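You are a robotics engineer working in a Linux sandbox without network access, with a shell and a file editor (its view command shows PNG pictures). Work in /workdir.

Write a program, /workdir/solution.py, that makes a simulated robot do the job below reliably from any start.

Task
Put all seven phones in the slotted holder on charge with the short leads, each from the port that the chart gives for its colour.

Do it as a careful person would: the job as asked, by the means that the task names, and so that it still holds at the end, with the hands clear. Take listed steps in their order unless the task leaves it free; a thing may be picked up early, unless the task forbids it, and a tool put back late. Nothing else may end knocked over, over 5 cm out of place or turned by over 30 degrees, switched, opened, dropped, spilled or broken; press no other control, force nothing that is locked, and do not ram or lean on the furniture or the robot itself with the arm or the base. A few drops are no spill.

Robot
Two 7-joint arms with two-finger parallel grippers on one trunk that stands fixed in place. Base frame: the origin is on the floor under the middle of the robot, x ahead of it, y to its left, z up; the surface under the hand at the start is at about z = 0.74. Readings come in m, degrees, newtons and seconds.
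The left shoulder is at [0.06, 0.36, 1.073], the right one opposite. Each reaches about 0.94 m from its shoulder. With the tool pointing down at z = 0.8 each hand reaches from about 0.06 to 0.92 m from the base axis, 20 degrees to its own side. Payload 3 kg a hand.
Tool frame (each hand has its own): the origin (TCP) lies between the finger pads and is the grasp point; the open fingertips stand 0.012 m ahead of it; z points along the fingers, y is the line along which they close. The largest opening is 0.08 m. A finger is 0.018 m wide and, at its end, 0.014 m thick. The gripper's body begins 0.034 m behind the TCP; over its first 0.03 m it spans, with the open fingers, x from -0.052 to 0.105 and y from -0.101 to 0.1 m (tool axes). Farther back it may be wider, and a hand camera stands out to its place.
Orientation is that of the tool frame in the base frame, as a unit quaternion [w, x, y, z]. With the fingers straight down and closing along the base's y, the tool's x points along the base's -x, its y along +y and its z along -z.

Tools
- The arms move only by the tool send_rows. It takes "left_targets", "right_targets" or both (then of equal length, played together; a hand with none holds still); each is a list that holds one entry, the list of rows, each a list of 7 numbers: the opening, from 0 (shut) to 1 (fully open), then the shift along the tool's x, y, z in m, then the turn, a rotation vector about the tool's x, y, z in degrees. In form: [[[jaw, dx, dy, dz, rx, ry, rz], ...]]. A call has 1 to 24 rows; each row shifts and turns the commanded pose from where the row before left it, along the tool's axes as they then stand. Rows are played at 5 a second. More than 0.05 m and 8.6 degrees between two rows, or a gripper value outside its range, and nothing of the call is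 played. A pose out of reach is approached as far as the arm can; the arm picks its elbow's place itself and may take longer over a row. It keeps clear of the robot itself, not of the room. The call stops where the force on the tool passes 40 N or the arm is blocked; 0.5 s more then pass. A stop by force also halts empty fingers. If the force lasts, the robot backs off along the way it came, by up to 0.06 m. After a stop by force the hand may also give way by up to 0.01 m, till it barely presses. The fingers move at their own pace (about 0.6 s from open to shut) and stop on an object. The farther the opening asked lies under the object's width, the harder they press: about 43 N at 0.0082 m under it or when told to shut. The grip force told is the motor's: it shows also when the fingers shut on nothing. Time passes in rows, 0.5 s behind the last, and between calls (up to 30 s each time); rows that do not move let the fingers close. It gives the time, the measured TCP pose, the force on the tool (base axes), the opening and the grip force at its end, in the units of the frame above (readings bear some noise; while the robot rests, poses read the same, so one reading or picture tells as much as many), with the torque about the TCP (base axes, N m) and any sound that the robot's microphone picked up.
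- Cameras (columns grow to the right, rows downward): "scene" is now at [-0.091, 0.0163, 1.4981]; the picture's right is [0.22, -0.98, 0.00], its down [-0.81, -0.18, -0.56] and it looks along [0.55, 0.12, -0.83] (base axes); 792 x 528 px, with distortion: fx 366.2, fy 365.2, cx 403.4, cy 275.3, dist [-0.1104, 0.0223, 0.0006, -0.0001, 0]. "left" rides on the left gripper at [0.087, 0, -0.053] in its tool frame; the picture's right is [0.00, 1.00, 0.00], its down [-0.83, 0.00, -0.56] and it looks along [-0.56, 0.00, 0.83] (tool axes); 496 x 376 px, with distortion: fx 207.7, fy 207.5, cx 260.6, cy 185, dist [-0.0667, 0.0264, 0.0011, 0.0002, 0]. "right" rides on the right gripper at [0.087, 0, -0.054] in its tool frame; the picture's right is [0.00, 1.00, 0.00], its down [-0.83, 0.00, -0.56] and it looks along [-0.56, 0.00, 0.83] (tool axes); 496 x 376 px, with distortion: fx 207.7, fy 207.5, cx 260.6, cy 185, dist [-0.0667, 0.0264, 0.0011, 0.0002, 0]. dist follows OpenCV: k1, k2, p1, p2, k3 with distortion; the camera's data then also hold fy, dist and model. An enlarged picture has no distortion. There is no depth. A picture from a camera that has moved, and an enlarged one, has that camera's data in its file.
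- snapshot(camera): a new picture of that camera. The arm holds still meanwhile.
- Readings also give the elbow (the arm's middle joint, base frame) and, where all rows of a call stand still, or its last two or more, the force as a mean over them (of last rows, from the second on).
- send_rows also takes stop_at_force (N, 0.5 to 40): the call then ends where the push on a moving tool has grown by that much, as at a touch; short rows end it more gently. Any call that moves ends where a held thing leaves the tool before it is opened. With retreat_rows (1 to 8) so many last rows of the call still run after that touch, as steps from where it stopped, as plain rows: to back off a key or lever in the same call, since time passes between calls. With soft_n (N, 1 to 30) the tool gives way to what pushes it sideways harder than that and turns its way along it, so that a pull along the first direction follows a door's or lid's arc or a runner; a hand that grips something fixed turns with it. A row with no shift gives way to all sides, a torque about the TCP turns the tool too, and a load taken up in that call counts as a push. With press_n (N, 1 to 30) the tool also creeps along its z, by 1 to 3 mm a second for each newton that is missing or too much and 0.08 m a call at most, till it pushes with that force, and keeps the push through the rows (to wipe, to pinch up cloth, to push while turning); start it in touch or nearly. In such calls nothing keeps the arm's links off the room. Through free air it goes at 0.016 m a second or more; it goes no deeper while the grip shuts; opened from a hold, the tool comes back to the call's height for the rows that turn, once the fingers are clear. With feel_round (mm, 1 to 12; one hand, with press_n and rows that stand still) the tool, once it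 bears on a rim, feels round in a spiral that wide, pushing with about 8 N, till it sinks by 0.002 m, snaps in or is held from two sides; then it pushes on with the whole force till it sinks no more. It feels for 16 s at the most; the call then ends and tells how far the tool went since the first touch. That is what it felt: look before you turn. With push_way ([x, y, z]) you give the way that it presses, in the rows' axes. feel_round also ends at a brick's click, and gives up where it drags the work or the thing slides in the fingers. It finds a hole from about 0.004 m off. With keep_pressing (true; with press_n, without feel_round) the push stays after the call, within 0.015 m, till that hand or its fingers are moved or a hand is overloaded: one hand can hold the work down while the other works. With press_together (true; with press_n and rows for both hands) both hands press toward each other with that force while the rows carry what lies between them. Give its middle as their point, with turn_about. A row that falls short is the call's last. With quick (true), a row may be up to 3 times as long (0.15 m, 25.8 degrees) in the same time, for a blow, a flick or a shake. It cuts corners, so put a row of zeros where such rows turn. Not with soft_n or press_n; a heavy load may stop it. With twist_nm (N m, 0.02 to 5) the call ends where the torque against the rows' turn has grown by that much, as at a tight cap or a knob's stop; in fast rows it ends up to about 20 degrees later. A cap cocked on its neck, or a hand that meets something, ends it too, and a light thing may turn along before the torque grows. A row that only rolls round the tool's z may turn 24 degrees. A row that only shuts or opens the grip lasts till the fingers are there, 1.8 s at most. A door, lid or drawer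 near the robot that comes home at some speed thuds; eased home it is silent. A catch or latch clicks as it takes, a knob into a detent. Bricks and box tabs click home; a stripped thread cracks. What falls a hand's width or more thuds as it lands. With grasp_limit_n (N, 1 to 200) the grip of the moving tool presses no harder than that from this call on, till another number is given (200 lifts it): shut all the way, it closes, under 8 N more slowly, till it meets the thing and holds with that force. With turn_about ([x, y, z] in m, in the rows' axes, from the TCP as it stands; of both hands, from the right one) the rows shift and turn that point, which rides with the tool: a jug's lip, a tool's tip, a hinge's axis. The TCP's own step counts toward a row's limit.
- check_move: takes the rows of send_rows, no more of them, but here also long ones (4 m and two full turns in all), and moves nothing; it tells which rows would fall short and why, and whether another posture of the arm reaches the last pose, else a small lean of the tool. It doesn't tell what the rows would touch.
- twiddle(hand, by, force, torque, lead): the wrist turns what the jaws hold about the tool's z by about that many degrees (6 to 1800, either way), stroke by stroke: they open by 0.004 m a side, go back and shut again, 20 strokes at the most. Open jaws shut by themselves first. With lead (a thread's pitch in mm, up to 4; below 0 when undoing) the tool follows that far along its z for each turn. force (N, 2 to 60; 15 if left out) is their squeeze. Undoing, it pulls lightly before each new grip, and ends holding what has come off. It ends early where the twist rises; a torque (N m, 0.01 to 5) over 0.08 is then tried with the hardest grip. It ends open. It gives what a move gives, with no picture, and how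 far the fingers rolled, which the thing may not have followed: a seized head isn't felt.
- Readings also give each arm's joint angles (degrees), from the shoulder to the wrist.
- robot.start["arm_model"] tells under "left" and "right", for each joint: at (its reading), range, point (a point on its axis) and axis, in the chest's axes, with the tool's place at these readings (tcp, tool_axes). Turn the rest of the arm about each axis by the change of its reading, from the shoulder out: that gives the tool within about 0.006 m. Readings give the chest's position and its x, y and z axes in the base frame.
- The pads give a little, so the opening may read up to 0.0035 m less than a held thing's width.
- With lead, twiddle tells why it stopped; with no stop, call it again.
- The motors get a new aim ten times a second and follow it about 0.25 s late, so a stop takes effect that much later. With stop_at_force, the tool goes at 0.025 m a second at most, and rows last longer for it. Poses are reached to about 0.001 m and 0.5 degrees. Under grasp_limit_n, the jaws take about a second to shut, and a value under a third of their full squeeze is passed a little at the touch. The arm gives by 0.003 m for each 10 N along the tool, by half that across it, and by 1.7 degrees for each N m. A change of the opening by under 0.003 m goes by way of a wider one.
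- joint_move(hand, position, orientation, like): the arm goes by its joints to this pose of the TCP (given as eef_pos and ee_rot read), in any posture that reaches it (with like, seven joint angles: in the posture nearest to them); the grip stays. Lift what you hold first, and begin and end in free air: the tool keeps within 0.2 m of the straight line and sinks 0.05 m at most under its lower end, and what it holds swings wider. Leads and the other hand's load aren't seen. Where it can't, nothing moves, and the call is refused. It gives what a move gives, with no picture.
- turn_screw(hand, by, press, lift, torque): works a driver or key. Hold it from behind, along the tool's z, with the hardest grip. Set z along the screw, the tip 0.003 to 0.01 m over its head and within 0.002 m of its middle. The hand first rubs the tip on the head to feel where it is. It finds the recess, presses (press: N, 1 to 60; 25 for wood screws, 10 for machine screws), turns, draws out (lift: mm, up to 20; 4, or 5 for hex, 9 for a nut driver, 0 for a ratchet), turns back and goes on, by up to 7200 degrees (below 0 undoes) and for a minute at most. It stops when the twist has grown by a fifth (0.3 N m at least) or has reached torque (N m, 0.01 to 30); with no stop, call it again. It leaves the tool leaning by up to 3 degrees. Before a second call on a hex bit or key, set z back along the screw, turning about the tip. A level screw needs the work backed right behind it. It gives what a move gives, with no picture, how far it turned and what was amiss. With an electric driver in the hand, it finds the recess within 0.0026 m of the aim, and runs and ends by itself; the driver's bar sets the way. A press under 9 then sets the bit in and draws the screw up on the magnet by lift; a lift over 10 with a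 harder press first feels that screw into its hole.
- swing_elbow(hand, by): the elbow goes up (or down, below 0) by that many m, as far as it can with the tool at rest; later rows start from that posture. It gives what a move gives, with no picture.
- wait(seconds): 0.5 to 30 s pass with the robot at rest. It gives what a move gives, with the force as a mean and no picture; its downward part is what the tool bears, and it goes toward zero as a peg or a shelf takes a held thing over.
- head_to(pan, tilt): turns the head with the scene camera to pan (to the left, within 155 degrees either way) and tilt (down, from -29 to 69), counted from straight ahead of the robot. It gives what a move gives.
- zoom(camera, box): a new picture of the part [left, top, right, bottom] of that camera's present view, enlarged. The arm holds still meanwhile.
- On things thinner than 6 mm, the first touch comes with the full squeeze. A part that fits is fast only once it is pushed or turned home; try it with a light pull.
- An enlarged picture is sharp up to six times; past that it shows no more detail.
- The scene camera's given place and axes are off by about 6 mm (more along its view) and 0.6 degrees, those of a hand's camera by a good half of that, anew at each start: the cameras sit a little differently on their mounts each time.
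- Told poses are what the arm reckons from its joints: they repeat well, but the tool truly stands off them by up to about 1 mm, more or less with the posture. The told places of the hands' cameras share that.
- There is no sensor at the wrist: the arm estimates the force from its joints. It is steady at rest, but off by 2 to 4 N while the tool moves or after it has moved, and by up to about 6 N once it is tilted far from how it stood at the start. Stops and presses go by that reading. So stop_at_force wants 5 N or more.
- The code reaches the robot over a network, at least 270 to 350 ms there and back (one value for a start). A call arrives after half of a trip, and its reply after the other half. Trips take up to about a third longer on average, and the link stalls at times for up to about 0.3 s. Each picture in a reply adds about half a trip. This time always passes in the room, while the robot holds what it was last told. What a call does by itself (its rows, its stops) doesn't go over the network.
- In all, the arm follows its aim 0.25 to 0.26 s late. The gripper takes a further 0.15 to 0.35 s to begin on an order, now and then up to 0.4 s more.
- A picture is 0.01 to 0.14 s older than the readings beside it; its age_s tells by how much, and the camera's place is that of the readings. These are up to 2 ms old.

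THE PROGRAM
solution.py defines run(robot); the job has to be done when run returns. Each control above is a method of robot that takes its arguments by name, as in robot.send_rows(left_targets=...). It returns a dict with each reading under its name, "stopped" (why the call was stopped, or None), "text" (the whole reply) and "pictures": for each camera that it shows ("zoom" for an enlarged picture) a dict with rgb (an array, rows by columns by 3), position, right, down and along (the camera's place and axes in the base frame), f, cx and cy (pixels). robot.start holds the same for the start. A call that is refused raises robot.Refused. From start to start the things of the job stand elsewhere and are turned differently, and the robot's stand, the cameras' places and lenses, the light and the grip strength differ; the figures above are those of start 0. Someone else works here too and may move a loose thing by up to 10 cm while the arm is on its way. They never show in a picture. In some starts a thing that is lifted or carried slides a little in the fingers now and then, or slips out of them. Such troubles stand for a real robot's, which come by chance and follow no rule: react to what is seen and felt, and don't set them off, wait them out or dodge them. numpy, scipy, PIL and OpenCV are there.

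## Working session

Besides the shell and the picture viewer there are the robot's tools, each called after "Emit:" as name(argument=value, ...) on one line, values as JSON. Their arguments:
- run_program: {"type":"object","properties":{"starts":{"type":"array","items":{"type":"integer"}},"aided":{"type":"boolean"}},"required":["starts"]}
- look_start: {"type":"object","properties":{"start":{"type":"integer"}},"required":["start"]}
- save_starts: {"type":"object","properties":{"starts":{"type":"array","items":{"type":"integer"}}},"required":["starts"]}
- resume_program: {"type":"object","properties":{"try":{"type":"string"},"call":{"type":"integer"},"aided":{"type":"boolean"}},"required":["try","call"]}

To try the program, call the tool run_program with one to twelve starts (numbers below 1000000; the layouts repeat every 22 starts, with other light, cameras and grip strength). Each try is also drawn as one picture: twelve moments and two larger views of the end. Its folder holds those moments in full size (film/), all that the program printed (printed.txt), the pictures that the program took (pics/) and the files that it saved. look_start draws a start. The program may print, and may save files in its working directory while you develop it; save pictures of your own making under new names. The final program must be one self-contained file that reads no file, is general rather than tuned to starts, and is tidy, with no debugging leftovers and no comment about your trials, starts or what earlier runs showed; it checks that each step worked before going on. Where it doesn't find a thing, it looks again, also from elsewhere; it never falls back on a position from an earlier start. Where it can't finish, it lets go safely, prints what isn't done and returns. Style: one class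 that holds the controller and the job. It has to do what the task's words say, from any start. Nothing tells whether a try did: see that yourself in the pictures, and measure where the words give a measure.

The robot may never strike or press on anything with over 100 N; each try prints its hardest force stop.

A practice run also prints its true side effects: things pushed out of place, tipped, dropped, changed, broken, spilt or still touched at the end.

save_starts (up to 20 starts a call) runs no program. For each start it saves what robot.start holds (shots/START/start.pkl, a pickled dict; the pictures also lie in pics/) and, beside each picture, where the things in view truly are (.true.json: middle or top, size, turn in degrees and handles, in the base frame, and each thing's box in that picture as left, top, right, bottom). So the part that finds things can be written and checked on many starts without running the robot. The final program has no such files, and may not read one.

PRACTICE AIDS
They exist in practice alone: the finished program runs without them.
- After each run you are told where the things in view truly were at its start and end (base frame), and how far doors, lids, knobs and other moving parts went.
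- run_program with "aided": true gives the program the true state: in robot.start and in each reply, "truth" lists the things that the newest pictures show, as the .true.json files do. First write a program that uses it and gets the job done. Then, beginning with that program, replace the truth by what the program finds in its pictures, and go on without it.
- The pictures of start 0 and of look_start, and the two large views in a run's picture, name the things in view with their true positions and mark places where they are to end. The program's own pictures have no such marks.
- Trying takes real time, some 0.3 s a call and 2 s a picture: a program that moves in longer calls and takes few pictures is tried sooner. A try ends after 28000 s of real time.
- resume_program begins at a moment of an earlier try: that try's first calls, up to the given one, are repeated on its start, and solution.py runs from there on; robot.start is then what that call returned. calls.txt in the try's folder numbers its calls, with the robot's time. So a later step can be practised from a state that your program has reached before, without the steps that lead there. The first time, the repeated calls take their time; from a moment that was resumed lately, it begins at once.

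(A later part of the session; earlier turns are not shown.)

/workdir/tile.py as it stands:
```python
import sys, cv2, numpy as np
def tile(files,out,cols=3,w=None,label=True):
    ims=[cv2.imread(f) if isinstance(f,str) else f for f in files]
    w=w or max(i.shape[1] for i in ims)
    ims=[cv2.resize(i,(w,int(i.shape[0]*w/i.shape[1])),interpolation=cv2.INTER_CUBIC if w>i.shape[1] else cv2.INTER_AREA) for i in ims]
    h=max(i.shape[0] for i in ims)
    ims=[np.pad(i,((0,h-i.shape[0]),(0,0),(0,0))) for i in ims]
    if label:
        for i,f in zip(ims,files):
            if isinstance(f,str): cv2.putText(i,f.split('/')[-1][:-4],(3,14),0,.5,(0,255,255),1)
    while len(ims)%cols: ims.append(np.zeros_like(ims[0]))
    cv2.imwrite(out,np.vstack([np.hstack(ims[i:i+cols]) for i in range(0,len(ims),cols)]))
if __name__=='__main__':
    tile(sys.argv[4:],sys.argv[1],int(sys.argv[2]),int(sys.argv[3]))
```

```bash
cd /workdir && cat src/c_robot.py src/d_station.py
```

```text
class Charging:
    """The controller and the job. A step that fails raises RuntimeError and is tried anew."""

    def __init__(self, robot):
        self.robot = robot
        self.state = robot.start
        self.aim = {hand: self.tool(hand) for hand in HANDS}
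        self.opening = {hand: self.state[hand + "_width"] for hand in HANDS}
        self.lens = dict(robot.start["pictures"])
        self.mount = {hand: inverse(self.tool(hand)) @ camera_pose(self.lens[hand]) for hand in HANDS}
        self.correction = {camera: np.zeros(6) for camera in self.lens}
        chest = pose(self.state["chest position"], np.array(self.state["chest axes"]).T)
        self.arm = {hand: self.arm_model(robot.start["arm_model"][hand], chest) for hand in HANDS}
        self.station = None
        self.sockets = None
        self.targets = None
        self.held = {}
        self.seated = set()
        self.tried = []

    # Arm kinematics

    @staticmethod
    def arm_model(model, chest):
        axes = np.array(model["tool_axes"])
        return {
            "at": np.radians(model["at"]),
            "range": np.radians(model["range"]),
            "points": carry(chest, model["point"]),
            "axes": np.array([chest[:3, :3] @ unit(axis) for axis in model["axis"]]),
            "tool": chest @ pose(model["tcp"], axes_of(axes[2], axes[1])),
        }

    def forward(self, hand, joints):
        """Tool pose, joint places and Jacobian at these joint angles (radians)."""
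        arm = self.arm[hand]
        spin, shift, points, axes = np.eye(3), np.zeros(3), [], []
        for point, axis, angle in zip(arm["points"], arm["axes"], joints - arm["at"]):
            points.append(spin @ point + shift)
            axes.append(spin @ axis)
            spin = spin @ cv2.Rodrigues(axis * angle)[0]
            shift = points[-1] - spin @ point
        tool = pose(shift, spin) @ arm["tool"]
        points, axes = np.array(points), np.array(axes)
        return tool, points, np.vstack([np.cross(axes, tool[:3, 3] - points).T, axes.T])

    def solve(self, hand, goal, joints, rounds):
        """Joint angles near the given ones for a pose, the error left, and the joint places."""
        for _ in range(rounds):
            tool, points, jacobian = self.forward(hand, joints)
            error = np.r_[goal[:3, 3] - tool[:3, 3], tool[:3, :3] @ rotation_between(tool, goal)]
            if abs(error).max() < 1e-3:
                break
            change = jacobian.T @ np.linalg.solve(jacobian @ jacobian.T + 2e-4 * np.eye(6), error)
            joints = np.clip(joints + change * min(1, 0.3 / abs(change).max()), *self.arm[hand]["range"].T)
        return joints, abs(error).max(), points

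    def strain(self, hand, joints, path):
        """How awkward a path is from these joint angles: 0 is easy, over 1 cannot be done."""
        low, high = self.arm[hand]["range"].T
        here, worst = self.forward(hand, joints)[0], 0.0
        for goal in path:
            count = steps_between(here, goal, 0.05, 10)
            for step in range(1, count + 1):
                before = joints
                joints, error, points = self.solve(hand, between(here, goal, step / count), joints, 8)
                if error > 0.004:
                    return 2.0
                margin = np.degrees(np.minimum(joints - low, high - joints)) * [1, 1, 1, 3, 1, 1, 1]
                worst = max(worst, 1 - margin.min() / 45, (75 - np.degrees(joints[3])) / 45,
                            min(0.9, np.degrees(abs(joints - before).max()) / 45), (1.25 - points[3, 2]) / 0.25)
            here = goal
        return worst

    def postures(self, hand, path):
        """Joint angles to begin a path with, each with the strain on that path."""
        heading = np.degrees(np.arctan2(-SIDE[hand] * path[0][1, 0], -path[0][0, 0]))
        heading = (heading + 250) % 360 - 250
        for index, seed in enumerate(POSTURES):
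            joints, error, _ = self.solve(hand, path[0], np.radians(seed + np.eye(7)[6] * heading), 40)
            if error < 0.002:
                yield self.strain(hand, joints, path) + 0.02 * index, joints

    def posture_for(self, hand, path):
        """An easy one of those postures, else the least awkward one."""
        best = (2.0, None)
        for option in self.postures(hand, path):
            best = min(best, option, key=lambda option: option[0])
            if best[0] < 0.35:
                break
        return best

    def stages(self, hand, goal, joints):
        """Poses on the straight way to a goal, with joint angles that lead over to the given ones."""
        start, first = self.aim[hand], self.joints(hand)
        count = int(np.degrees(abs(joints - first).max()) / 40) + 1
        stages = [(start, first)]
        for share in np.arange(1, count + 1) / count:
            place = between(start, goal, share)
            angles, error, _ = self.solve(hand, place, first + (joints - first) * share, 30)
            halfway = self.forward(hand, (stages[-1][1] + angles) / 2)[0]
            if error > 0.002 or gap(halfway, between(stages[-1][0], place, 0.5))[0] > 0.035:
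                return None
            stages.append((place, angles))
        return stages[1:]

    # Motion

    def tool(self, hand):
        w, x, y, z = self.state[hand + "_ee_rot"]
        return pose(self.state[hand + "_eef_pos"], Rotation.from_quat([x, y, z, w]).as_matrix())

    def joints(self, hand):
        return np.radians(self.state[hand + "_joint angles"])

    def width(self, hand):
        return self.state[hand + "_width"]

    def row(self, hand, a, b):
        shift = (inverse(a) @ b)[:3, 3]
        numbers = [min(1.0, self.opening[hand] / FULL_OPENING), *shift, *np.degrees(rotation_between(a, b))]
        return [float(number) for number in numbers]

    def send(self, rows, **options):
        """Plays rows; tells whether all were played in full."""
        try:
            self.state = self.robot.send_rows(**{hand + "_targets": [rows[hand]] for hand in rows}, **options)
        except self.robot.Refused as refusal:
            raise RuntimeError(f"a move was refused: {refusal}")
        return not self.state["stopped"] and "as far as the arm can" not in self.state["text"]

    def travel(self, paths, step=0.045, swing=8.0, **options):
        """Takes hands along their lists of poses, together; tells whether they got there."""
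        tracks = {hand: [self.aim[hand]] for hand in paths}
        for stage in range(max(map(len, paths.values()))):
            legs = {hand: (tracks[hand][-1], path[min(stage, len(path) - 1)]) for hand, path in paths.items()}
            count = max(steps_between(a, b, step, swing) for a, b in legs.values())
            for hand, (a, b) in legs.items():
                tracks[hand] += [between(a, b, (index + 1) / count) for index in range(count)]
        rows = {hand: [self.row(hand, a, b) for a, b in zip(track, track[1:])] for hand, track in tracks.items()}
        arrived = all(self.send({hand: rows[hand][first:first + 24] for hand in rows}, **options)
                      for first in range(0, max(map(len, rows.values())), 24))
        for hand, track in tracks.items():
            distance, angle = gap(track[-1], self.tool(hand))
            self.aim[hand] = track[-1] if arrived and distance < 0.002 and angle < 1.5 else self.tool(hand)
        return arrived

    def go(self, hand, *path, **options):
        self.go_both({hand: path}, **options)

    def go_both(self, paths, **options):
        if not self.travel(paths, **options):
            raise RuntimeError(f"a move ended early: {self.state['stopped'] or 'out of reach'}")

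    def jump(self, hand, goal, *onward):
        """Takes a hand through free air to a pose, in a posture that suits the poses to follow."""
        strain, joints = self.posture_for(hand, [goal, *onward])
        if strain > 1:
            raise RuntimeError(f"the {hand} arm does not reach")
        self.move_joints(hand, goal, joints)

    def move_joints(self, hand, goal, joints):
        x, y, z, w = Rotation.from_matrix(goal[:3, :3]).as_quat()
        try:
            self.state = self.robot.joint_move(
                hand=hand, position=goal[:3, 3].tolist(), orientation=[float(v) for v in (w, x, y, z)],
                like=np.degrees(joints).tolist())
        except self.robot.Refused as refusal:
            raise RuntimeError(f"a move was refused: {refusal}")
        log("  like off", np.degrees(self.joints(hand) - joints).round()) if abs(self.joints(hand) - joints).max() > 0.1 else 0  # DBG
        self.aim[hand] = self.tool(hand) if self.state["stopped"] else goal
        if self.state["stopped"]:
            raise RuntimeError(f"a move ended early: {self.state['stopped']}")

    def bring(self, hand, goal, *onward):
        """Carries a load to a pose, by the way of turning and in the posture that suit the poses to follow."""
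        joints = self.joints(hand)
        options = [(self.strain(hand, joints, route + list(onward)) + 0.05 * index, route, None)
                   for index, route in enumerate(routes(self.aim[hand], goal))]
        if min(option[0] for option in options) > 0.65:
            for strain, posture in self.postures(hand, [goal, *onward]):
                stages = self.stages(hand, goal, posture)
                if stages:
                    options.append((strain + 0.05 * len(stages), None, stages))
        strain, route, stages = min(options, key=lambda option: option[0])
        log("  bring", hand, "%.2f" % strain, len(route) if route else "stages %d" % len(stages)) if strain > 0.6 or stages or len(route) > 1 else 0  # DBG
        if route:
            self.go(hand, *route, step=0.035)
        for stage in stages or ():
            self.move_joints(hand, *stage)

    def grip(self, hand, opening):
        self.opening[hand] = opening
        self.send({hand: [self.row(hand, pose(), pose())]})

    def rest(self, hand):
        middle = 0 if self.station is None else round(self.station[1, 3], 1)
        goal = pose([0.45, middle + 0.45 * SIDE[hand], 1.08], DOWN)
        if gap(goal, self.tool(hand))[0] > 0.01:
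            self.jump(hand, goal)

    # Pictures

    def mounted(self, camera):
        """Where a camera is now, as the robot tells it."""
        return camera_pose(self.lens[camera]) if camera == "scene" else self.tool(camera) @ self.mount[camera]

    def look(self, camera, points, margin=0.0):
        """An enlarged picture that holds these points and a margin round them."""
        lens = self.lens[camera]
        size = np.array(lens["rgb"].shape[1::-1], float)
        local = carry(inverse(self.mounted(camera) @ nudge(self.correction[camera])), np.atleast_2d(points))
        depth = np.maximum(local[:, 2:], 0.02)
        flat = np.clip(local[:, :2] / depth, -1.5, 1.5)
        radius = (flat ** 2).sum(axis=1, keepdims=True)
        k1, k2 = lens.get("dist", (0, 0))[:2]
        pixels = flat * (1 + k1 * radius + k2 * radius ** 2) * lens["f"] + [lens["cx"], lens["cy"]]
        low = (pixels - margin / depth * lens["f"]).min(axis=0)
        high = (pixels + margin / depth * lens["f"]).max(axis=0)
        half = size / 2 * np.clip(((high - low) / size).max(), 1 / 6, 1)
        middle = np.clip((low + high) / 2, half, size - half)
        box = [int(round(edge)) for edge in (*(middle - half), *(middle + half))]
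        picture = self.robot.zoom(camera=camera, box=box)["pictures"]["zoom"]
        return self.corrected({"camera": camera, "told": camera_pose(picture), "rgb": picture["rgb"],
                               "f": picture["f"], "centre": np.array([picture["cx"], picture["cy"]])})

    def corrected(self, view, correction=None):
        correction = self.correction[view["camera"]] if correction is None else correction
        return dict(view, pose=view["told"] @ nudge(correction))

    def viewpoint(self, hand, target, axes, distance):
        """The tool pose that gives its camera these axes and puts the target straight ahead."""
        return pose(target - axes[:, 2] * distance, axes) @ inverse(self.mount[hand])

    def turn_head(self, pan, tilt):
        self.state = self.robot.head_to(pan=float(pan), tilt=float(tilt))
        self.lens["scene"] = self.robot.snapshot(camera="scene")["pictures"]["scene"]

    # The station

    def at(self, x, y, z):
        return carry(self.station, [x, y, z])

    def ports(self):
        return carry(self.station, np.outer((COUNT // 2 - np.arange(COUNT)) * PITCH, Y))

    def find_station(self):
        """Finds the row of ports with the row of sockets behind it, from the head."""
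        for head, middle in ((None, 0.0), ((0, 50), 0.0), ((25, 50), 0.3), ((-25, 50), -0.3)):
            if head:
                self.turn_head(*head)
            plane = pose([0.65, middle, TABLE_HEIGHT - MAT_LEVEL])
            view = self.look("scene", grid(plane, [-0.2, 0.28], [-0.33, 0.33]).reshape(-1, 3))
            score, self.station = self.search_rows(view, plane)
            if score > 0.5:
                self.sockets = self.ports() + self.station[:3, :3] @ SOCKET_ROW
                return
        raise RuntimeError("the charger was not found")

    @staticmethod
    def search_rows(view, plane, step=0.001):
        """The best row of seven evenly spaced slots: its score and its frame."""
        grey = np.log(view["rgb"].mean(axis=2, dtype=np.float32) + 10)
        xs, ys = span(0.28, step), span(0.36, step)
        ports, sockets = (
            slot_match(sample(grey, project(view, grid(shifted(plane, Z * height), xs, ys))), half, step, 0.003)
            for height, half in ((0, PORT_HALF), (SOCKET_ROW[2], SOCKET_HALF)))
        peaks = np.argwhere((ports == cv2.dilate(ports, np.ones((7, 7)))) & (ports > 0.5))
        ports, sockets = cv2.dilate(ports, np.ones((3, 3))), cv2.dilate(sockets, np.ones((9, 9)))
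        length = (COUNT - 1) * PITCH / step
        best = (0.0, None)
        for right in peaks:
            offsets = peaks - right
            for offset in offsets[(abs(np.hypot(*offsets.T) / length - 1) < 0.06) & (offsets[:, 1] > 0.9 * length)]:
                cells = right + np.outer(np.linspace(0, 1, COUNT), offset)
                axes = axes_of(Z, np.r_[offset, 0])
                in_front = sample(ports, cells[None, :, ::-1], 0)
                behind = sample(sockets, (cells + axes[:2, 0] * SOCKET_ROW[0] / step)[None, :, ::-1], 0)
                score = 0.35 * (in_front.mean() + in_front.min()) + 0.3 * behind.mean()
                if score > best[0]:
                    best = (score, plane @ pose([*(cells.mean(axis=0) * step + [xs[0], ys[0]]), 0], axes))
        return best

    def slot_scores(self, view, slot, half, reach, step):
        """Match of one slot round its expected place."""
        rgb = view["rgb"].astype(np.float32)
        grey = rgb.mean(axis=2) if half == PORT_HALF else rgb.min(axis=2) + 0.3 * rgb.max(axis=2)
        cells = span(reach + 0.008, step)
        patch = sample(grey, project(view, grid(pose(slot, self.station[:3, :3]), cells, cells)))
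        edge = int(round(0.008 / step))
        return slot_match(patch, half, step, 0.001)[edge:-edge, edge:-edge]

    def sight_row(self, view, slots, half, reach, step=0.00025):
        """Pixel positions of a row's slots, by number; the row as a whole is found first."""
        scores = [self.slot_scores(view, slot, half, reach, step) for slot in slots]
        common = peak(cv2.GaussianBlur(sum(cv2.dilate(score, np.ones((9, 9))) for score in scores), (0, 0), 3))
        rows, columns = np.indices(scores[0].shape)
        far = np.hypot(rows - common[0], columns - common[1]) * step > 0.003
        sightings = {}
        for number, (slot, score) in enumerate(zip(slots, scores)):
            score = np.where(far, np.minimum(score, 0.3), score)
            shift = (peak(score) - len(score) // 2) * step
            pixel = project(view, slot + self.station[:3, :2] @ shift)
            if score.max() > 0.6 and in_picture(view, pixel, 10):
                sightings[number] = pixel
        return sightings

    def calibrate(self):
        """Measures the slots and the cameras' true mounts together, from several views and a touch."""
        views, heights = [self.look("scene", np.vstack([self.ports(), self.sockets]), 0.03)], []
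        for hand in HANDS:
            stands = []
            for side, back, yaw in ((0, 42, 0), (-25, 25, -45), (20, 36, 30)):
                axes = (self.station[:3, :3] @ turn(X, side * SIDE[hand]) @ turn(Y, -back)
                        @ turn(Z, yaw * SIDE[hand]) @ axes_of(-Z, X))
                stands.append(self.viewpoint(hand, self.at(*SOCKET_ROW / 2), axes, 0.23))
            self.opening[hand] = FULL_OPENING
            self.jump(hand, *stands)
            for stand in stands:
                self.go(hand, stand)
                if len(views) == 1:
                    self.refind_station(hand)
                views.append(self.look(hand, np.vstack([self.ports(), self.sockets]), 0.025))
            if self.adjust(views, 0.012, heights) > 1.0:
                raise RuntimeError("the ports and sockets could not be measured")
            heights.append(self.feel_height(hand))
            self.rest(hand)
        if self.adjust(views, 0.006, heights) > 1.0:
            raise RuntimeError("the ports and sockets could not be measured")
        return [self.corrected(view) for view in views]

    def refind_station(self, hand):
        """Finds the rows anew from close by, and moves the head camera's reckoning along."""
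        score, station = self.search_rows(self.look(hand, np.vstack([self.ports(), self.sockets]), 0.05), self.station)
        if score < 0.5:
            raise RuntimeError("the charger is not where the head saw it")
        self.correction["scene"][:3] += self.mounted("scene")[:3, :3].T @ (station - self.station)[:3, 3]
        self.station = station
        self.sockets = self.ports() + station[:3, :3] @ SOCKET_ROW

    def feel_height(self, hand):
        """The height of the charger's top, felt with the edge of the fingertips in front of the ports."""
        edge = pose([FINGER_HALF, 0, FINGER_TIP])
        touch = self.station @ pose([-0.016, PITCH / 2 * SIDE[hand], 0], turn(Y, -25) @ DOWN) @ inverse(edge)
        self.opening[hand] = 0.004
        self.go(hand, shifted(touch, self.station[:3, :3] @ [-0.04, 0, 0.1]), shifted(touch, Z * 0.018))
        self.travel({hand: [shifted(touch, Z * -0.015)]}, step=0.003, stop_at_force=6)
        felt = self.state["stopped"]
        height = (self.tool(hand) @ edge)[2, 3]
        self.go(hand, shifted(touch, Z * 0.03), shifted(touch, self.station[:3, :3] @ [-0.08, 0, 0.16]))
        if not felt or abs(height - self.station[2, 3]) > 0.012:
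            raise RuntimeError("the charger's top was not felt where it was seen")
        return height

    def adjust(self, views, reach, heights):
        """Fits the station and the mounts to the slots seen; gives the usual error in pixels."""
        sightings = []
        for index, view in enumerate(map(self.corrected, views)):
            for first, slots, half in ((0, self.ports(), PORT_HALF), (COUNT, self.sockets, SOCKET_HALF)):
                found = self.sight_row(view, slots, half, reach)
                sightings += [(index, first + number, pixel) for number, pixel in found.items()]
        if len(sightings) < 4 * len(views):
            return np.inf
        shots, numbers, pixels = (np.array(column) for column in zip(*sightings))
        cameras, station = list(self.correction), self.station
        ports = carry(inverse(station), self.ports())
        play = np.array([[0.006, 0.006, 0.015, 0.01, 0.01, 0.01] if camera == "scene"
                         else np.repeat([0.0035, 0.006], 3) for camera in cameras])

        def unpack(values):
            place, sockets, corrections, wobbles = np.split(values, np.cumsum([4, 3 * COUNT, play.size]))
            return (station @ nudge([*place[:3], 0, 0, place[3]]), sockets.reshape(-1, 3),
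                    corrections.reshape(-1, 6), wobbles.reshape(-1, 6))

        def residuals(values):
            place, offsets, corrections, wobbles = unpack(values)
            points = carry(place, np.vstack([ports, ports + SOCKET_ROW + offsets]))
            seen = np.array([project(self.corrected(view, corrections[cameras.index(view["camera"])] + wobble), points)
                             for view, wobble in zip(views, wobbles)])
            parts = ((seen[shots, numbers] - pixels) / 0.4, offsets / 0.001, (place[2, 3] - np.array(heights)) / 0.0005,
                     corrections / play, wobbles / np.repeat([0.0006, 0.002], 3))
            return np.concatenate([part.ravel() for part in parts])

        guess = np.r_[np.zeros(4 + 3 * COUNT), *self.correction.values(), np.zeros(6 * len(views))]
        fit = least_squares(residuals, guess, loss="soft_l1", f_scale=2, x_scale=0.001)
        self.station, offsets, corrections, _ = unpack(fit.x)
        self.sockets = carry(self.station, ports + SOCKET_ROW + offsets)
        self.correction = dict(zip(cameras, corrections))
        return 0.4 * np.median(abs(fit.fun[:2 * len(sightings)]))

    def phone_colours(self, views):
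        """The phones' colours from left to right, read on their top ends beside the sockets."""
        along = np.r_[np.linspace(-0.022, -0.009, 6), np.linspace(0.009, 0.022, 6)]
        colours = []
        for socket in self.sockets:
            points = grid(pose(socket, self.station[:3, :3]), along, span(0.002, 0.001))
            samples = [sample(view["rgb"], project(view, points)) for view in views]
            colours.append(np.median(np.reshape(samples, (-1, 3)), axis=0))
        names, worst = name_colours(colours)
        if worst > 0.7:
            raise RuntimeError("the phones' colours could not be told")
        return names

    def read_chart(self):
        """The colours of the chart's cards, from port 1 to port 7."""
        for width in (0.3, 0.45):
            view = self.look("scene", [self.at(x, y, z) for x in (0.1, 0.3) for y in (-width, width)
                                       for z in (-0.02, 0.24)])
            worst, names = self.read_cards(view)
            if worst < 0.6:
                return names
        raise RuntimeError("the chart could not be read")

    def read_cards(self, view):
        rgb = cv2.GaussianBlur(view["rgb"], (0, 0), 1).astype(np.float32)
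        shown = np.ones(rgb.shape[:2], np.uint8)
        for socket in self.sockets:
            outline = carry(pose(socket, self.station[:3, :3]), box_corners(0.038, 0.009, -0.14, 0.002))
            cv2.fillConvexPoly(shown, cv2.convexHull(project(view, outline).astype(np.int32)), 0)
        scale = view["f"] / np.linalg.norm(self.at(0.2, 0, 0.1) - view["pose"][:3, 3])
        vivid = (rgb.max(axis=2) > 1.9 * rgb.min(axis=2) + 5).astype(np.uint8) & shown
        vivid = cv2.morphologyEx(vivid, cv2.MORPH_OPEN, disc(0.009 * scale))
        _, _, stats, centres = cv2.connectedComponentsWithStats(vivid)
        areas = stats[:, cv2.CC_STAT_AREA] / scale ** 2
        centres = centres[(areas > 0.0008) & (areas < 0.008)]
        cells = np.stack(np.meshgrid(span(0.3, 0.05), span(0.3, 0.05)), axis=-1).reshape(-1, 2)
        best = (np.inf, None)
        for left, right in itertools.combinations(sorted(centres, key=lambda centre: centre[0]), 2):
            for first, last in itertools.combinations(range(COUNT), 2):
                pitch = (right - left) / (last - first)
                if last - first < 3 or not 0.03 < pitch[0] / scale < 0.09 or abs(pitch[1]) > 0.6 * pitch[0]:
                    continue
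                pixels = (left + np.outer(np.arange(COUNT) - first, pitch))[:, None] + cells * pitch[0]
                weights = sample(shown.astype(np.float32), pixels, 0)[..., None]
                if weights.mean(axis=1).min() > 0.3:
                    names, worst = name_colours((sample(rgb, pixels) * weights).sum(axis=1) / weights.sum(axis=1))
                    best = min(best, (worst, names), key=lambda found: found[0])
        return best
```

```bash
cd /workdir && cat src/e_leads.py src/z_run.py dev.py mk.sh
```

```text
    # Picking a lead from the mat

    def mat(self):
        return self.station @ pose(Z * MAT_LEVEL)

    def white_look(self, camera, points, margin):
        view = self.look(camera, points, margin)
        view["white"] = whiteness(view["rgb"])
        if camera != "scene":
            middles, halves = hand_boxes(self.width(camera))
            view["covers"] = [carry(self.tool(camera), middle + box_corners(*half[:2], -half[2], half[2]))
                              for middle, half in zip(middles[5:], halves[5:] + 0.001)]
        return view

    def survey(self):
        """All plugs that rest on the table, as seen from the head, each with its view."""
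        for hand in HANDS:
            self.rest(hand)
        plugs = []
        for side in (1, -1):
            xs, ys = np.arange(-0.29, 0.02, 0.001), span(0.17, 0.001) + side * 0.14
            view = self.white_look("scene", grid(self.mat(), [-0.27, -0.01], ys[[15, -15]]).reshape(-1, 3), 0)
            plugs += [(*plug, view) for plug in find_plugs(view, self.mat(), xs, ys, PLUGS)]
        keep("survey", [self.wide_look()] + list({id(p[3]): p[3] for p in plugs}.values()), [p[:3] for p in distinct(plugs)])  # DBG
        return [found for found in distinct(plugs, 0) if found[0] > 0.55]

    def clearance(self, tool, opening):
        """How far the hand at this pose keeps from the charger, the holder and the phones."""
        boxes = np.array([((-0.033, 0.021), (-0.141, 0.141), (-0.07, 0.0)),
                          ((-0.017, 0.007), (-0.162, 0.162), (-0.07, MAT_LEVEL + 0.006)),
                          ((0.02, 0.115), (-0.145, 0.145), (-0.07, -0.005)),
                          ((0.031, 0.103), (-0.124, 0.124), (-0.07, SOCKET_ROW[2]))])
        points = carry(inverse(self.station) @ tool, hand_points(round(opening, 3)))
        return box_distance(points, boxes.mean(axis=2), np.diff(boxes, axis=2)[..., 0] / 2)

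    @staticmethod
    def section(plug, kind):
        """The width and the height of a resting plug."""
        return abs(axes_of(plug[:3, 2], Z)[:, :2].T @ plug[:3, :2]) @ [PLUGS[kind]["width"], PLUGS[kind]["thick"]]

    def crowding(self, view, plug, kind):
        """How much other leads take up of the fingertips' places beside a plug, 0 to 1."""
        level = pose([*middle_of(plug, kind)[:2], self.mat()[2, 3] + PLAN_HEIGHT], axes_of(Z, plug[:3, 2]))
        beside = self.section(plug, kind)[0] / 2 + np.arange(0.001, 0.0175, 0.0005)
        spots = project(view, grid(level, np.r_[-beside, beside], span(0.01, 0.001)))
        _, outline = hull_of(view, carry(plug, np.vstack(plug_parts(kind)[::2])))
        own = ((spots[..., None, :] - outline) * outward(outline)[0]).sum(axis=3).max(axis=2) < 2
        return min(1.0, 8 * np.mean((sample(view["white"], spots, 0) > 0.4) & ~own))

    def pick_pose(self, plug, kind):
        """A grip from above, the camera on the side of the plug's tip."""
        middle = middle_of(plug, kind)
        low = max(middle[2] - self.section(plug, kind)[1] / 2, self.mat()[2, 3] + 0.001)
        return pose([*middle[:2], low + FINGER_TIP], axes_of(-Z, np.cross(plug[:3, 2], Z)))

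    def pick_path(self, hand, plug, kind):
        """From a look straight down on a plug to the grip and up again."""
        axes = axes_of(Z, plug[:3, 2]) @ turn(X, -12) @ axes_of(-Z, -Y)
        grasp = self.pick_pose(plug, kind)
        return [self.viewpoint(hand, middle_of(plug, kind), axes, 0.17), grasp, shifted(grasp, Z * 0.12)]

    def hardship(self, found):
        """How hard a sighted plug is to pick up, whichever hand does it."""
        share, kind, plug, view = found
        failures = sum(gap(plug, other)[0] < 0.01 for other in self.tried)
        x = carry(inverse(self.station), plug[:3, 3])[0]
        return 0.8 * self.crowding(view, plug, kind) + 5 * max(0, 0.85 - share) + 0.5 * failures + 2 * x

    def choose_pick(self, port):
        """The hand, the plug and the path with which the next lead is best begun."""
        shares = {(hand, kind): self.share_cost(port, hand, kind) for hand in HANDS for kind in PLUGS}
        options = [(self.hardship(found) + shares[hand, found[1]], hand, *found[1:3])
                   for found in self.survey() for hand in HANDS]
        best = (np.inf,)
        for cost, hand, kind, plug in sorted(options, key=lambda option: option[0]):
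            path = self.pick_path(hand, plug, kind)
            if cost + 0.4 < best[0] and self.clearance(path[1], 0.026) > 0.005:
                for hold in self.hold_poses(hand, inverse(path[1]) @ plug):
                    strain = self.posture_for(hand, path + [hold])[0]
                    if strain < 1 and cost + max(strain, 0.4) < best[0]:
                        best = (cost + max(strain, 0.4), hand, kind, plug, path + [hold])
        if len(best) == 1:
            raise RuntimeError("no free lead was found")
        log("choose %.2f" % best[0], {k[0][0] + k[1][0]: round(v, 2) for k, v in shares.items()})  # DBG
        return best[1:]

    def pick(self, hand, kind, plug, path):
        """Picks up the plug that was seen at this pose."""
        self.tried.append(plug)
        log("pick", hand, kind, self.local(plug))  # DBG
        self.jump(hand, *path)
        if not 0.045 < self.opening[hand] < 0.055:
            self.grip(hand, 0.05)
        middle = middle_of(plug, kind)
        top = self.white_look(hand, middle, 0.035)
        plane = pose([*middle[:2], self.mat()[2, 3]], self.station[:3, :3])
        near = [found for found in find_plugs(top, plane, span(0.04, 0.001), span(0.04, 0.001), [kind])
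                if np.linalg.norm((middle_of(found[2], kind) - middle)[:2]) < 0.012
                and found[2][:3, 2] @ plug[:3, 2] > 0.7]
        if not near:
            keep("lost", [top], plug, kind)  # DBG
            raise RuntimeError(f"the {kind} plug is not where it was seen")
        plug = near[0][2]
        self.go(hand, shifted(self.pick_pose(plug, kind), Z * 0.035))
        plug, share = self.fit_resting([top, self.white_look(hand, middle_of(plug, kind), 0.025)], plug, kind)
        log("  fit %.2f top %.2f" % (share, near[0][0]), self.local(plug), "crowd %.2f" % self.crowding(top, plug, kind))  # DBG
        keep("pick", [top], plug, kind)  # DBG
        grasp, opening = self.pick_pose(plug, kind), self.section(plug, kind)[0] + 0.007
        if share < 0.45 or self.clearance(grasp, opening) < 0.002:
            raise RuntimeError(f"the {kind} plug cannot be taken where it lies")
        self.opening[hand] = opening
        self.go(hand, shifted(grasp, Z * 0.025), shifted(grasp, Z * 0.01), step=0.01)
        self.travel({hand: [grasp]}, step=0.004, stop_at_force=7)
        self.grip(hand, 0)
        log("  gripped", self.width(hand), (self.tool(hand) - grasp)[:3, 3] * 1000, self.state["stopped"])  # DBG
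        across = Y if self.width(hand) > PLUGS[kind]["thick"] + 0.002 else Z
        plug = pose(carry(inverse(self.tool(hand)), plug[:3, 3]), axes_of(X, np.cross(X, across)))
        self.held[hand] = {"kind": kind, "plug": plug, "ready": False}
        self.go(hand, shifted(self.aim[hand], Z * 0.12), step=0.03)
        self.check_grips()

    @staticmethod
    def fit_resting(views, plug, kind):
        """The best fit to a plug's outlines, from guesses at several rolls and heights."""
        fits = []
        for roll, lift in itertools.product((0, 45, 90, 135), (0, 0.005, 0.011)):
            sight = unit(views[0]["pose"][:3, 3] - plug[:3, 3])
            guess = shifted(plug, sight * lift) @ pose(axes=turn(Z, roll))
            fits.append(fit_plug(views, guess, kind, (0.005, 0.005, 0.005, 15, 15, 30)))
        return max(fits, key=lambda fit: fit[1])

    def holding(self, hand):
        """Whether the opening of the fingers fits the plug that they should hold."""
        size = PLUGS[self.held[hand]["kind"]]
        most = size["thick"] + 0.0005 if self.held[hand]["ready"] else np.hypot(size["width"], size["thick"])
        return size["thick"] - 0.0016 < self.width(hand) < most

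    def check_grips(self):
        for hand, load in self.held.items():
            if not self.holding(hand):
                raise RuntimeError(f"the {load['kind']} plug is not in the fingers ({self.width(hand)} m)")

    # Taking a plug that hangs

    def spot(self, taker):
        """The point in front of the charger where a plug is hung for this hand."""
        return carry(self.mat(), [-0.135, -0.7 * self.station[1, 3] - 0.03 * SIDE[taker], 0.065])

    def stance(self, hand, point, heading, lean, back=0.0, up=0.0):
        """A tool pose that stands off a point. Heading 0 faces the phones, 90 faces the other hand."""
        facing = self.station[:3, :3] @ turn(Z, -SIDE[hand] * heading)
        return pose(point + facing @ [-back, 0, up], facing @ turn(Y, -lean) @ DOWN)

    def hold_poses(self, hand, plug):
        """Upright tool poses that hang the far end of a lead at the spot, its flats to the phones and away.

        The held plug is given in the tool's frame.
        """
        plug = pose(axes=DOWN) @ plug
        out, rise = unit(-plug[:3, 2] * [1, 1, 0]), -plug[2, 2]
        bend = turn(np.cross(Z, out), 90 + np.degrees(np.arcsin(rise)))
        width = bend @ plug[:3, 0]
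        end = plug[:3, 3] + out * (0.068 + 0.04 * rise) - Z * (0.322 - 0.065 * rise)
        yaw = 90 - np.degrees(np.arctan2(width[1], width[0]))
        spins = [self.station[:3, :3] @ turn(Z, yaw + half) for half in (0, 180)]
        return [pose(self.spot(OTHER[hand]) - spin @ end, spin @ DOWN) for spin in spins if (spin @ out)[1] * SIDE[hand] < 0.5]

    def hang(self, hand):
        """Lifts the held lead until its far end hangs at the spot."""
        holds = self.hold_poses(hand, self.held[hand]["plug"])
        hold = min(holds, key=lambda hold: self.strain(hand, self.joints(hand), [hold]))
        self.bring(hand, hold)
        self.check_grips()

    def taking_path(self, hand, point):
        """Poses that lead up to a hanging plug: from the side, two looks at it, and the grip."""
        return [self.stance(hand, point, 90, 25, 0.17, 0.13), self.stance(hand, point, 60, 24, 0.08, 0.12),
                self.stance(hand, point, 105, 35, 0.06, 0.11), self.stance(hand, point, 90, LEAN, 0.008, 0.015)]

    def take_hanging(self, hand):
        """Takes the plug that hangs from the other hand by its flats, ready to be plugged in."""
        holder = OTHER[hand]
        kind = OTHER_END[self.held[holder]["kind"]]
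        spot = self.spot(hand)
        path = self.taking_path(hand, spot) + [self.side_by_side(hand)]
        self.opening[hand] = 0.036
        if self.strain(hand, self.joints(hand), path) > 0.6 or gap(self.aim[hand], path[0])[0] > 0.1:
            self.jump(hand, *path)
        self.go(hand, path[1])
        for _ in range(4):
            self.check_grips()
            views = [self.white_look(camera, spot, 0.065) for camera in ("scene", hand)]
            plug, share = find_hanging(views, spot, kind, 0.05)
            middle = middle_of(plug, kind)
            width = self.station[:3, :3].T @ plug[:3, 0]
            twist = (np.degrees(np.arctan2(width[1], width[0])) % 180) - 90
            log("  hang", hand, kind, "%.2f" % share, (middle - spot) * 1000, "twist %.0f" % twist)  # DBG
            keep("hang", views, plug, kind, spot)  # DBG
            if share < 0.4:
                self.state = self.robot.wait(seconds=2)
            elif abs(twist) > 20 or np.linalg.norm(middle - spot) > 0.025:
                self.go(holder, pose(spot, turn(Z, -twist)) @ pose(-middle) @ self.aim[holder], step=0.02)
                self.state = self.robot.wait(seconds=4)
            else:
                break
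        else:
            raise RuntimeError(f"the hanging {kind} plug was not found")
        views = [self.white_look(hand, middle, 0.03)]
        self.go(hand, self.taking_path(hand, middle)[2])
        views.append(self.white_look(hand, middle, 0.03))
        plug, share = fit_plug(views, plug, kind, (0.005,) * 3 + (6, 6, 25))
        if plug[1, 0] * SIDE[hand] > 0:
            plug = plug @ pose(axes=turn(Z, 180))
        log("  close %.2f" % share, (middle_of(plug, kind) - middle) * 1000, "tilt", np.degrees(plug[:2, 2]), "twist %.0f" % np.degrees(np.arcsin(plug[0, 0])))  # DBG
        keep("close", views + [self.look("scene", middle, 0.03)], plug, kind, middle)  # DBG
        truth(self, middle_of(plug, kind))  # DBG
        if share < 0.5:
            raise RuntimeError(f"the hanging {kind} plug could not be measured")
        grasp = plug @ rear_grip()
        self.go(hand, shifted(grasp, -plug[:3, 0] * 0.035 + Z * 0.01))
        self.go(hand, grasp, step=0.012)
        self.grip(hand, 0)
        log("  taken", self.width(hand))  # DBG
        keep("taken", [self.look(hand, middle, 0.025), self.wide_look()])  # DBG
        self.held[hand] = {"kind": kind, "plug": inverse(rear_grip()), "ready": True}
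        self.check_grips()

    def side_by_side(self, hand):
        return self.stance(hand, self.spot(hand), 90, 20, 0.13, 0.15)

    def turn_over(self, hand):
        """Turns the lead upside down between the hands; this hand lets its end hang."""
        holder = OTHER[hand]
        low = self.stance(hand, self.spot(hand), 90, LEAN, 0.02, 0.04)
        hold, = self.hold_poses(holder, self.held[holder]["plug"])
        self.go_both({hand: [self.side_by_side(hand), low], holder: [self.side_by_side(holder), hold]}, step=0.035)
        keep("over", [self.wide_look()])  # DBG
        if not self.holding(holder):
            raise RuntimeError(f"the {self.held[holder]['kind']} plug slipped out")
        del self.held[hand]
        self.grip(hand, 0.036)
        self.go(hand, shifted(low @ pose(-Z * 0.04), Y * 0.04 * SIDE[hand]), self.taking_path(hand, self.spot(hand))[0])

    # Plugging in

    def slot(self, port, kind):
        return self.ports()[port] if kind == "wide" else self.targets[port]

    def way_in(self, hand, port, kind):
        """Tool poses that bring a plug from the front into its slot; the hand leans over on the way."""
        seated = pose(self.slot(port, kind), self.station[:3, :3] @ axes_of(-Z, -Y)) @ rear_grip()
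        shifts = {"wide": ([-0.06, 0, 0.06], [-0.02, 0, 0.026], [0, 0, 0.018]),
                  "slim": ([-0.09, 0, 0.07], [-0.02, 0, 0.035], [0, 0, 0.016])}[kind]
        far, near, above = (shifted(seated, self.station[:3, :3] @ shift) for shift in shifts)
        return [self.stance(hand, far[:3, 3], 0, 15, 0.04, 0.04), far, near, above, seated]

    def escort(self, hand, port):
        """Where a hand holds the wide plug while the other one plugs in the slim one."""
        return self.stance(hand, self.targets[port] + self.station[:3, :3] @ [-0.11, 0, 0.1], 90, 20, 0.19)

    def share_cost(self, port, hand, kind):
        """How awkward it is if this hand has this plug of a lead; crossed ends would twist it."""
        strains = [self.posture_for(taker, self.way_in(taker, port, end))[0]
                   for taker, end in ((hand, kind), (OTHER[hand], OTHER_END[kind]))]
        crossed = (self.slot(port, kind) - self.slot(port, OTHER_END[kind]))[1] * SIDE[hand] < 0
        return 2 * max(*strains, 0.6) + 0.25 * crossed

    def push_home(self, hand, port):
        """Pushes the held plug into its slot until it snaps in, and lets go of it."""
        kind = self.held[hand]["kind"]
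        front, far, near, above, seated = self.way_in(hand, port, kind)
        self.bring(hand, front, far, seated)
        self.go(hand, far, near, above, step=0.03)
        for _ in range(2):
            self.check_grips()
            keep("hover", [self.look(hand, self.slot(port, kind) + Z * 0.012, 0.025), self.wide_look()], self.slot(port, kind))  # DBG
            self.go(hand, shifted(seated, Z * (PLUGS[kind]["shell"][2] + 0.004)), step=0.01)
            self.travel({hand: [shifted(seated, Z * -0.004)]}, step=0.003, stop_at_force=8)
            log("  touch", hand, kind, (self.tool(hand) - seated)[:3, 3] * 1000, "snap" in self.state["text"])  # DBG
            if "snap" not in self.state["text"]:
                down = (self.tool(hand)[:3, :3].T @ -Z).tolist()
                self.send({hand: [self.row(hand, pose(), pose())] * 3}, press_n=15, feel_round=4, push_way=down)
                self.aim[hand] = self.tool(hand)
                log("  felt", (self.tool(hand) - seated)[:3, 3] * 1000, "snap" in self.state["text"], (self.state["stopped"] or "")[30:110])  # DBG
            if "snap" in self.state["text"]:
                self.seated.add((port, kind))
                del self.held[hand]
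                self.grip(hand, 0.016)
                self.go(hand, self.aim[hand] @ pose(-Z * 0.04), shifted(far, Z * 0.02), shifted(front, Z * 0.04))
                return
            self.go(hand, above, step=0.01)
        self.held[hand]["ready"] = False
        self.go(hand, near, far, front)
        raise RuntimeError(f"the {kind} plug did not go in")

    def plug_in(self, port):
        """Plugs in both ends of the lead that the two hands hold."""
        first, second = sorted(HANDS, key=lambda hand: self.held[hand]["kind"])
        front = self.stance(first, self.way_in(first, port, "slim")[0][:3, 3], 45, 15)
        self.go_both({first: [self.side_by_side(first), front],
                      second: [self.side_by_side(second), self.escort(second, port)]}, step=0.035)
        self.push_home(first, port)
        self.go(first, shifted(self.aim[first], [0, 0.2 * SIDE[first], 0.03]))
        self.rest(first)
        self.push_home(second, port)

    def slot_open(self, slot):
        """Whether the head sees the dark hole of a slot, with no plug in it."""
        view = self.look("scene", slot, 0.03)
        grey = view["rgb"].mean(axis=2, dtype=np.float32)
        hole = sample(grey, project(view, grid(pose(slot, self.station[:3, :3]), span(0.003, 0.0005), span(0.001, 0.0005))))
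        return np.percentile(hole, 30) < 0.3 * np.percentile(grey, 90)

    def local(self, plug):  # DBG
        p = inverse(self.station) @ plug  # DBG
        return "[%.0f %.0f %.1f] head %.0f pitch %.0f roll %.0f" % (*(p[:2, 3] * 1000), (p[2, 3] - MAT_LEVEL) * 1000, np.degrees(np.arctan2(p[1, 2], p[0, 2])), np.degrees(np.arcsin(p[2, 2])), (np.degrees(np.arctan2(p[2, 0], p[2, 1])) + 90) % 180 - 90)  # DBG

    def wide_look(self):  # DBG
        return self.look("scene", [self.at(x, y, z) for x, z in ((-0.27, -0.06), (0.07, 0.2)) for y in (-0.25, 0.25)])  # DBG

    # The job

    def connect(self, port):
        log("PORT", port + 1)  # DBG
        hand, *choice = self.choose_pick(port)
        self.pick(hand, *choice)
        self.hang(hand)
        self.take_hanging(OTHER[hand])
        self.turn_over(hand)
        self.take_hanging(hand)
        self.plug_in(port)

    def run(self):
        for hand in HANDS:
            self.rest(hand)
        self.find_station()
        phones = self.phone_colours(self.calibrate())
        self.targets = [self.sockets[phones.index(colour)] for colour in self.read_chart()]
        log(self.station[:3, 3], "yaw %.2f" % np.degrees(self.station[1, 0]))  # DBG
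        try:
            for port in range(COUNT - 1, -1, -1):
                self.connect(port)
        except RuntimeError as trouble:
            log("TROUBLE", trouble)  # DBG
        keep("end", [self.wide_look()] + [self.look(h, self.tool(h)[:3, 3], 0.05) for h in HANDS])  # DBG


def run(robot):
    Charging(robot).run()

import pickle,time,traceback,re
np.set_printoptions(precision=4,suppress=True,linewidth=250,legacy='1.25')
_n=[0]; _c=[None]; _log=open('log.txt','w'); _calls=open('moves.txt','w')
def log(*a):
    if _c[0] is None: return
    print('%5.0f #%d'%(_c[0].state['t'],_c[0].robot.n),*a,file=_log,flush=True)
def keep(name,views,*rest):
    _n[0]+=1; c=_c[0]
    vs=[{k:v for k,v in w.items() if k!='white'} for w in views]
    for v in vs: v['rgb']=cv2.imencode('.jpg',v['rgb'][:,:,::-1],[1,96])[1]
    pickle.dump(dict(views=vs,rest=rest,station=c.station,sockets=c.sockets,corr=c.correction,mount=c.mount,state={k:v for k,v in c.state.items() if k not in('pictures','arm_model')}),open('k%03d_%s.pkl'%(_n[0],name),'wb'))
_truth=[None]
def truth(c,p):
    if _truth[0] is None: return
    T=[t for t in _truth[0] if 'plug' in str(t.get('name',''))]
    if T:
        key=[k for k in T[0] if k in('centre',)][0]
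        t=min(T,key=lambda t:np.linalg.norm(np.array(t[key])-p)); log('  truth',(np.array(t[key])-p)*1000,{k:v for k,v in t.items() if k not in('box',)})
class Spy:
    def __init__(s,r): s.r=r; s.n=0; s.start=r.start; s.Refused=r.Refused
    def __getattr__(s,name):
        f=getattr(s.r,name)
        def g(**k):
            s.n+=1
            try: o=f(**k)
            except Exception as e:
                print(s.n,name,'REFUSED',e,file=_calls,flush=True); raise
            if o.get('truth'): _truth[0]=o['truth']
            if 'left_joint angles' in o:
                hs=[h for h in HANDS if h+'_targets' in k or k.get('hand')==h]
                heard=re.findall(r'heard[^\n]*',o['text'])
                print(s.n,'%.1f'%o['t'],name[:5],*['%s n%d p%s q%s F%s w%.4f'%(h[0],len(k.get(h+'_targets',[[]])[0]),np.round(o[h+'_eef_pos'],3).tolist(),np.round(o[h+'_joint angles']).astype(int).tolist(),o[h+'_wrist_force'],o[h+'_width']) for h in hs],(o['stopped'] or '')[:110],*heard,'FAR' if 'as far as the arm can' in o['text'] else '',file=_calls,flush=True)
            return o
        return g
def run(robot):
    c=_c[0]=Charging(Spy(robot)); t0=time.time()
    try: c.run()
    except Exception as e:
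        log(traceback.format_exc()[-900:]); print('EXC',repr(e)[:200])
    print('real time %.0f'%(time.time()-t0))
#!/bin/bash
cd /workdir; cat src/*.py > main.py; cat main.py $@ > solution.py; python3 -m py_compile solution.py && wc -l solution.py
```

```bash
cd /workdir && ls runs | tail -12 && for d in runs/015_*; do echo $d; ls $d; cat $d/log.txt; done; cat hv.py dv.py ed.py t30.py
```

```text
013_start0
013_start1
013_start10
013_start12
013_start13
013_start2
013_start3
013_start5
014_start3
015_start0
015_start3
015_start5
runs/015_start0
calls.txt
film
film.png
k001_survey.pkl
k002_pick.pkl
k003_hang.pkl
k004_hang.pkl
k005_close.pkl
k006_taken.pkl
k007_over.pkl
k008_hang.pkl
k009_hang.pkl
k010_hang.pkl
k011_hang.pkl
k012_end.pkl
log.txt
moves.txt
pics
printed.txt
solution.py
   47 #28 [0.5682 0.0653 0.8026] yaw -0.07
   47 #28 PORT 7
   47 #31 choose 1.44 {'lw': 1.45, 'ls': 1.55, 'rw': 1.55, 'rs': 1.45}
   47 #31 pick right slim [-205 -235 3.1] head -86 pitch -1 roll 0
   62 #36   fit 0.96 top 0.97 [-205 -236 3.0] head -87 pitch 1 roll 1 crowd 0.00
   67 #39   gripped 0.0106 [-0.1169  0.2478 -0.0502] None
   77 #45   hang left wide 0.14 [-10.5839   8.0229  28.0046] twist 25
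   81 #48   hang left wide 0.45 [ -1.7708   6.5572 -15.9835] twist -1
   84 #51   close 0.84 [ 1.0896 -1.0919  2.1312] tilt [0.8781 0.0696] twist -2
   84 #52   truth [ 0.5247 -1.2192 -2.0979] {'name': 'wide plug', 'centre': [0.433, -0.006, 0.79], 'size': [0.008, 0.016, 0.038], 'yaw': 178.0, 'tilt': 1, 'foot_top_z': [0.771, 0.809]}
   90 #55   taken 0.007
  102 #64   hang right slim 0.23 [-10.2337  37.5641 -21.9833] twist 22
  106 #67   hang right slim 0.21 [-11.7621  35.7655 -20.173 ] twist 30
  110 #70   hang right slim 0.21 [-11.7928  35.741  -20.1596] twist 30
  114 #73   hang right slim 0.21 [-11.7891  35.7578 -20.1604] twist 30
  118 #74 TROUBLE the hanging slim plug was not found
runs/015_start3
calls.txt
film
film.png
k001_survey.pkl
k002_pick.pkl
k003_hang.pkl
k004_close.pkl
k005_taken.pkl
k006_over.pkl
k007_hang.pkl
k008_hang.pkl
k009_hang.pkl
k010_hang.pkl
k011_end.pkl
log.txt
moves.txt
pics
printed.txt
solution.py
   48 #28 [ 0.6179 -0.0352  0.8018] yaw -0.06
   48 #28 PORT 7
   48 #31 choose 1.38 {'lw': 1.45, 'ls': 1.99, 'rw': 1.99, 'rs': 1.45}
   48 #31 pick left wide [-233 178 3.4] head 90 pitch -2 roll 1
   63 #36   fit 0.96 top 0.98 [-232 178 4.3] head 91 pitch 2 roll -0 crowd 0.00
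   68 #39   gripped 0.0151 [0.3088 0.3697 0.0605] None
   78 #45   hang right slim 0.65 [ -1.7633   4.6019 -14.7007] twist -1
   82 #48   close 0.62 [-0.6772 -1.0448  1.932 ] tilt [1.2658 0.2976] twist 2
   82 #49   truth [-0.509   0.8652 -0.4708] {'name': 'slim plug', 'centre': [0.48, 0.024, 0.792], 'size': [0.007, 0.012, 0.034], 'yaw': 178.0, 'tilt': 2, 'foot_top_z': [0.776, 0.809]}
   88 #52   taken 0.0058
   99 #61   hang left wide 0.30 [-13.3016 -21.2822 -20.5131] twist -8
  103 #64   hang left wide 0.35 [ -2.3004 -36.643  -25.3397] twist -26
  107 #67   hang left wide 0.35 [ -2.3141 -36.6405 -25.2818] twist -27
  111 #70   hang left wide 0.35 [ -2.2985 -36.6326 -25.2853] twist -27
  115 #71 TROUBLE the hanging wide plug was not found
runs/015_start5
calls.txt
film
film.png
k001_survey.pkl
k002_pick.pkl
k003_hang.pkl
k004_close.pkl
k005_end.pkl
log.txt
moves.txt
pics
printed.txt
solution.py
   46 #28 [ 0.6679 -0.0341  0.802 ] yaw -0.07
   46 #28 PORT 7
   46 #31 choose 1.39 {'lw': 1.45, 'ls': 1.77, 'rw': 1.77, 'rs': 1.45}
   46 #31 pick left wide [-232 115 4.0] head 89 pitch -2 roll 1
   62 #36   fit 0.92 top 0.98 [-231 114 4.3] head 91 pitch 2 roll 0 crowd 0.00
   67 #39   gripped 0.0151 [-0.0309 -0.1023 -0.0154] None
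   77 #45   hang right slim 0.71 [  2.434   -9.297  -12.2485] twist -5
   82 #48   close 0.22 [ 1.3527  2.0482 -1.1397] tilt [-1.0522  0.0346] twist 4
   82 #49   truth [0.2481 0.3052 1.9728] {'name': 'slim plug', 'centre': [0.537, 0.013, 0.794], 'size': [0.007, 0.012, 0.034], 'yaw': -6.0, 'tilt': 1, 'foot_top_z': [0.777, 0.811]}
   82 #49 TROUBLE the hanging slim plug could not be measured
import sys
from dv import *
ims=[]
for a in sys.argv[2:]:
    f,_,sel=a.partition(':')
    for f in sorted(glob.glob('runs/'+f+'.pkl')):
        d=load(f); r=d['rest']; P=[(0,r[1],r[0])] if len(r)>1 and isinstance(r[1],str) and 'n' not in sel else []
        for i,v in enumerate(d['views']):
            if sel.strip('n') and str(i) not in sel: continue
            im=draw(v,P); cv2.putText(im,f[5:-4].replace('start',''),(4,14),0,.5,(255,255,0),1,cv2.LINE_AA); ims.append(im)
c=int(sys.argv[1]); show(ims,c,1560//c if c>1 else None)
import json,glob,cv2,numpy as np,pickle
from main import *
np.set_printoptions(precision=4,suppress=True,linewidth=200)
class R: start=pickle.load(open('/workdir/shots/0/start.pkl','rb'))
def loadview(png,camera='scene'):
    j=json.load(open(png[:-4]+'.json')); P=camera_pose(j)
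    return dict(camera=camera,told=P,pose=P,rgb=cv2.imread(png)[:,:,::-1].copy(),f=j['f'],centre=np.array([j['cx'],j['cy']]))
from tile import tile
def show(ims,cols=3,w=None,out='viz/a.png'):
    o=[]
    for i in ims:
        if isinstance(i,dict): i=i['rgb']
        if i.dtype!=np.uint8: i=np.clip(i,0,255).astype(np.uint8)
        o.append(np.ascontiguousarray(i[:,:,::-1] if i.ndim==3 else np.dstack([i]*3)))
    tile(o,out,cols,w)
def draw(view,plugs,mag=1):
    im=cv2.resize(view['rgb'],None,fx=mag,fy=mag,interpolation=cv2.INTER_CUBIC)
    for share,kind,plug in plugs:
        col=(255,0,0) if kind=='wide' else (0,200,0)
        for part in plug_parts(kind)[:3]:
            px=hull_of(view,carry(plug,part))[1]
            cv2.polylines(im,[np.round(((px+.5)*mag-.5)*16).astype(np.int32)],True,col,1,cv2.LINE_AA,4)
        u=project(view,carry(plug,[0,0,.012]))*mag
        roll=np.degrees(np.arctan2(plug[2,0],plug[2,1]))%180
        cv2.putText(im,'%.2f r%d'%(share,roll),(int(u[0]),int(u[1])),0,.45,(255,255,0),1,cv2.LINE_AA)
    return im
def load(f):
    d=pickle.load(open(f,'rb'))
    for v in d['views']:
        if v['rgb'].ndim<3: v['rgb']=cv2.imdecode(v['rgb'],1)[:,:,::-1].copy()
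    return d
def ctl(d):
    c=Charging(R); c.station=d['station']; c.sockets=d['sockets']; c.state=d['state']; c.correction=d['corr']; c.mount=d['mount']; return c
def sub(f,a,b):
    f='/workdir/'+f; s=open(f).read(); assert s.count(a)==1,(f,a,s.count(a)); open(f,'w').write(s.replace(a,b))
def cut(f,a,b,new=''):
    f='/workdir/'+f; s=open(f).read(); assert s.count(a)==1,(f,a,s.count(a)); i=s.index(a); j=s.index(b,i) if b else len(s); open(f,'w').write(s[:i]+new+s[j:])
A,B,C,D,E=['src/%s.py'%n for n in ('a_head','b_plug','c_robot','d_station','e_leads')]
from dv import *
def greyness(rgb):
    rgb = cv2.GaussianBlur(rgb.astype(np.float32), (0, 0), 0.7)
    least = rgb.min(axis=2)
    low, high = np.percentile(least, [98.5, 99.7])
    rgb = rgb / np.maximum(np.median(rgb[(least >= low) & (least <= high)], axis=0), 1)
    return rgb[...,0]/(rgb[...,2]+.02), rgb
ims=[]
for f in ['015_start5/k004_close','015_start3/k004_close','015_start0/k005_close','015_start3/k008_hang','015_start0/k009_hang']:
    d=load('runs/'+f+'.pkl')
    for v in d['views'][:2]:
        g,n=greyness(v['rgb']); ims+=[v['rgb'],np.clip(g,0,1.2)*212]
        print(f,np.median(n.reshape(-1,3),axis=0),np.median(g))
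show(ims,4,390)
```

```bash
cd /workdir && python3 hv.py 4 '015_start5/k004_close' '015_start3/k004_close' '015_start0/k005_close:01' '015_start3/k008_hang' '015_start0/k009_hang'
```

```text
(no output)
```

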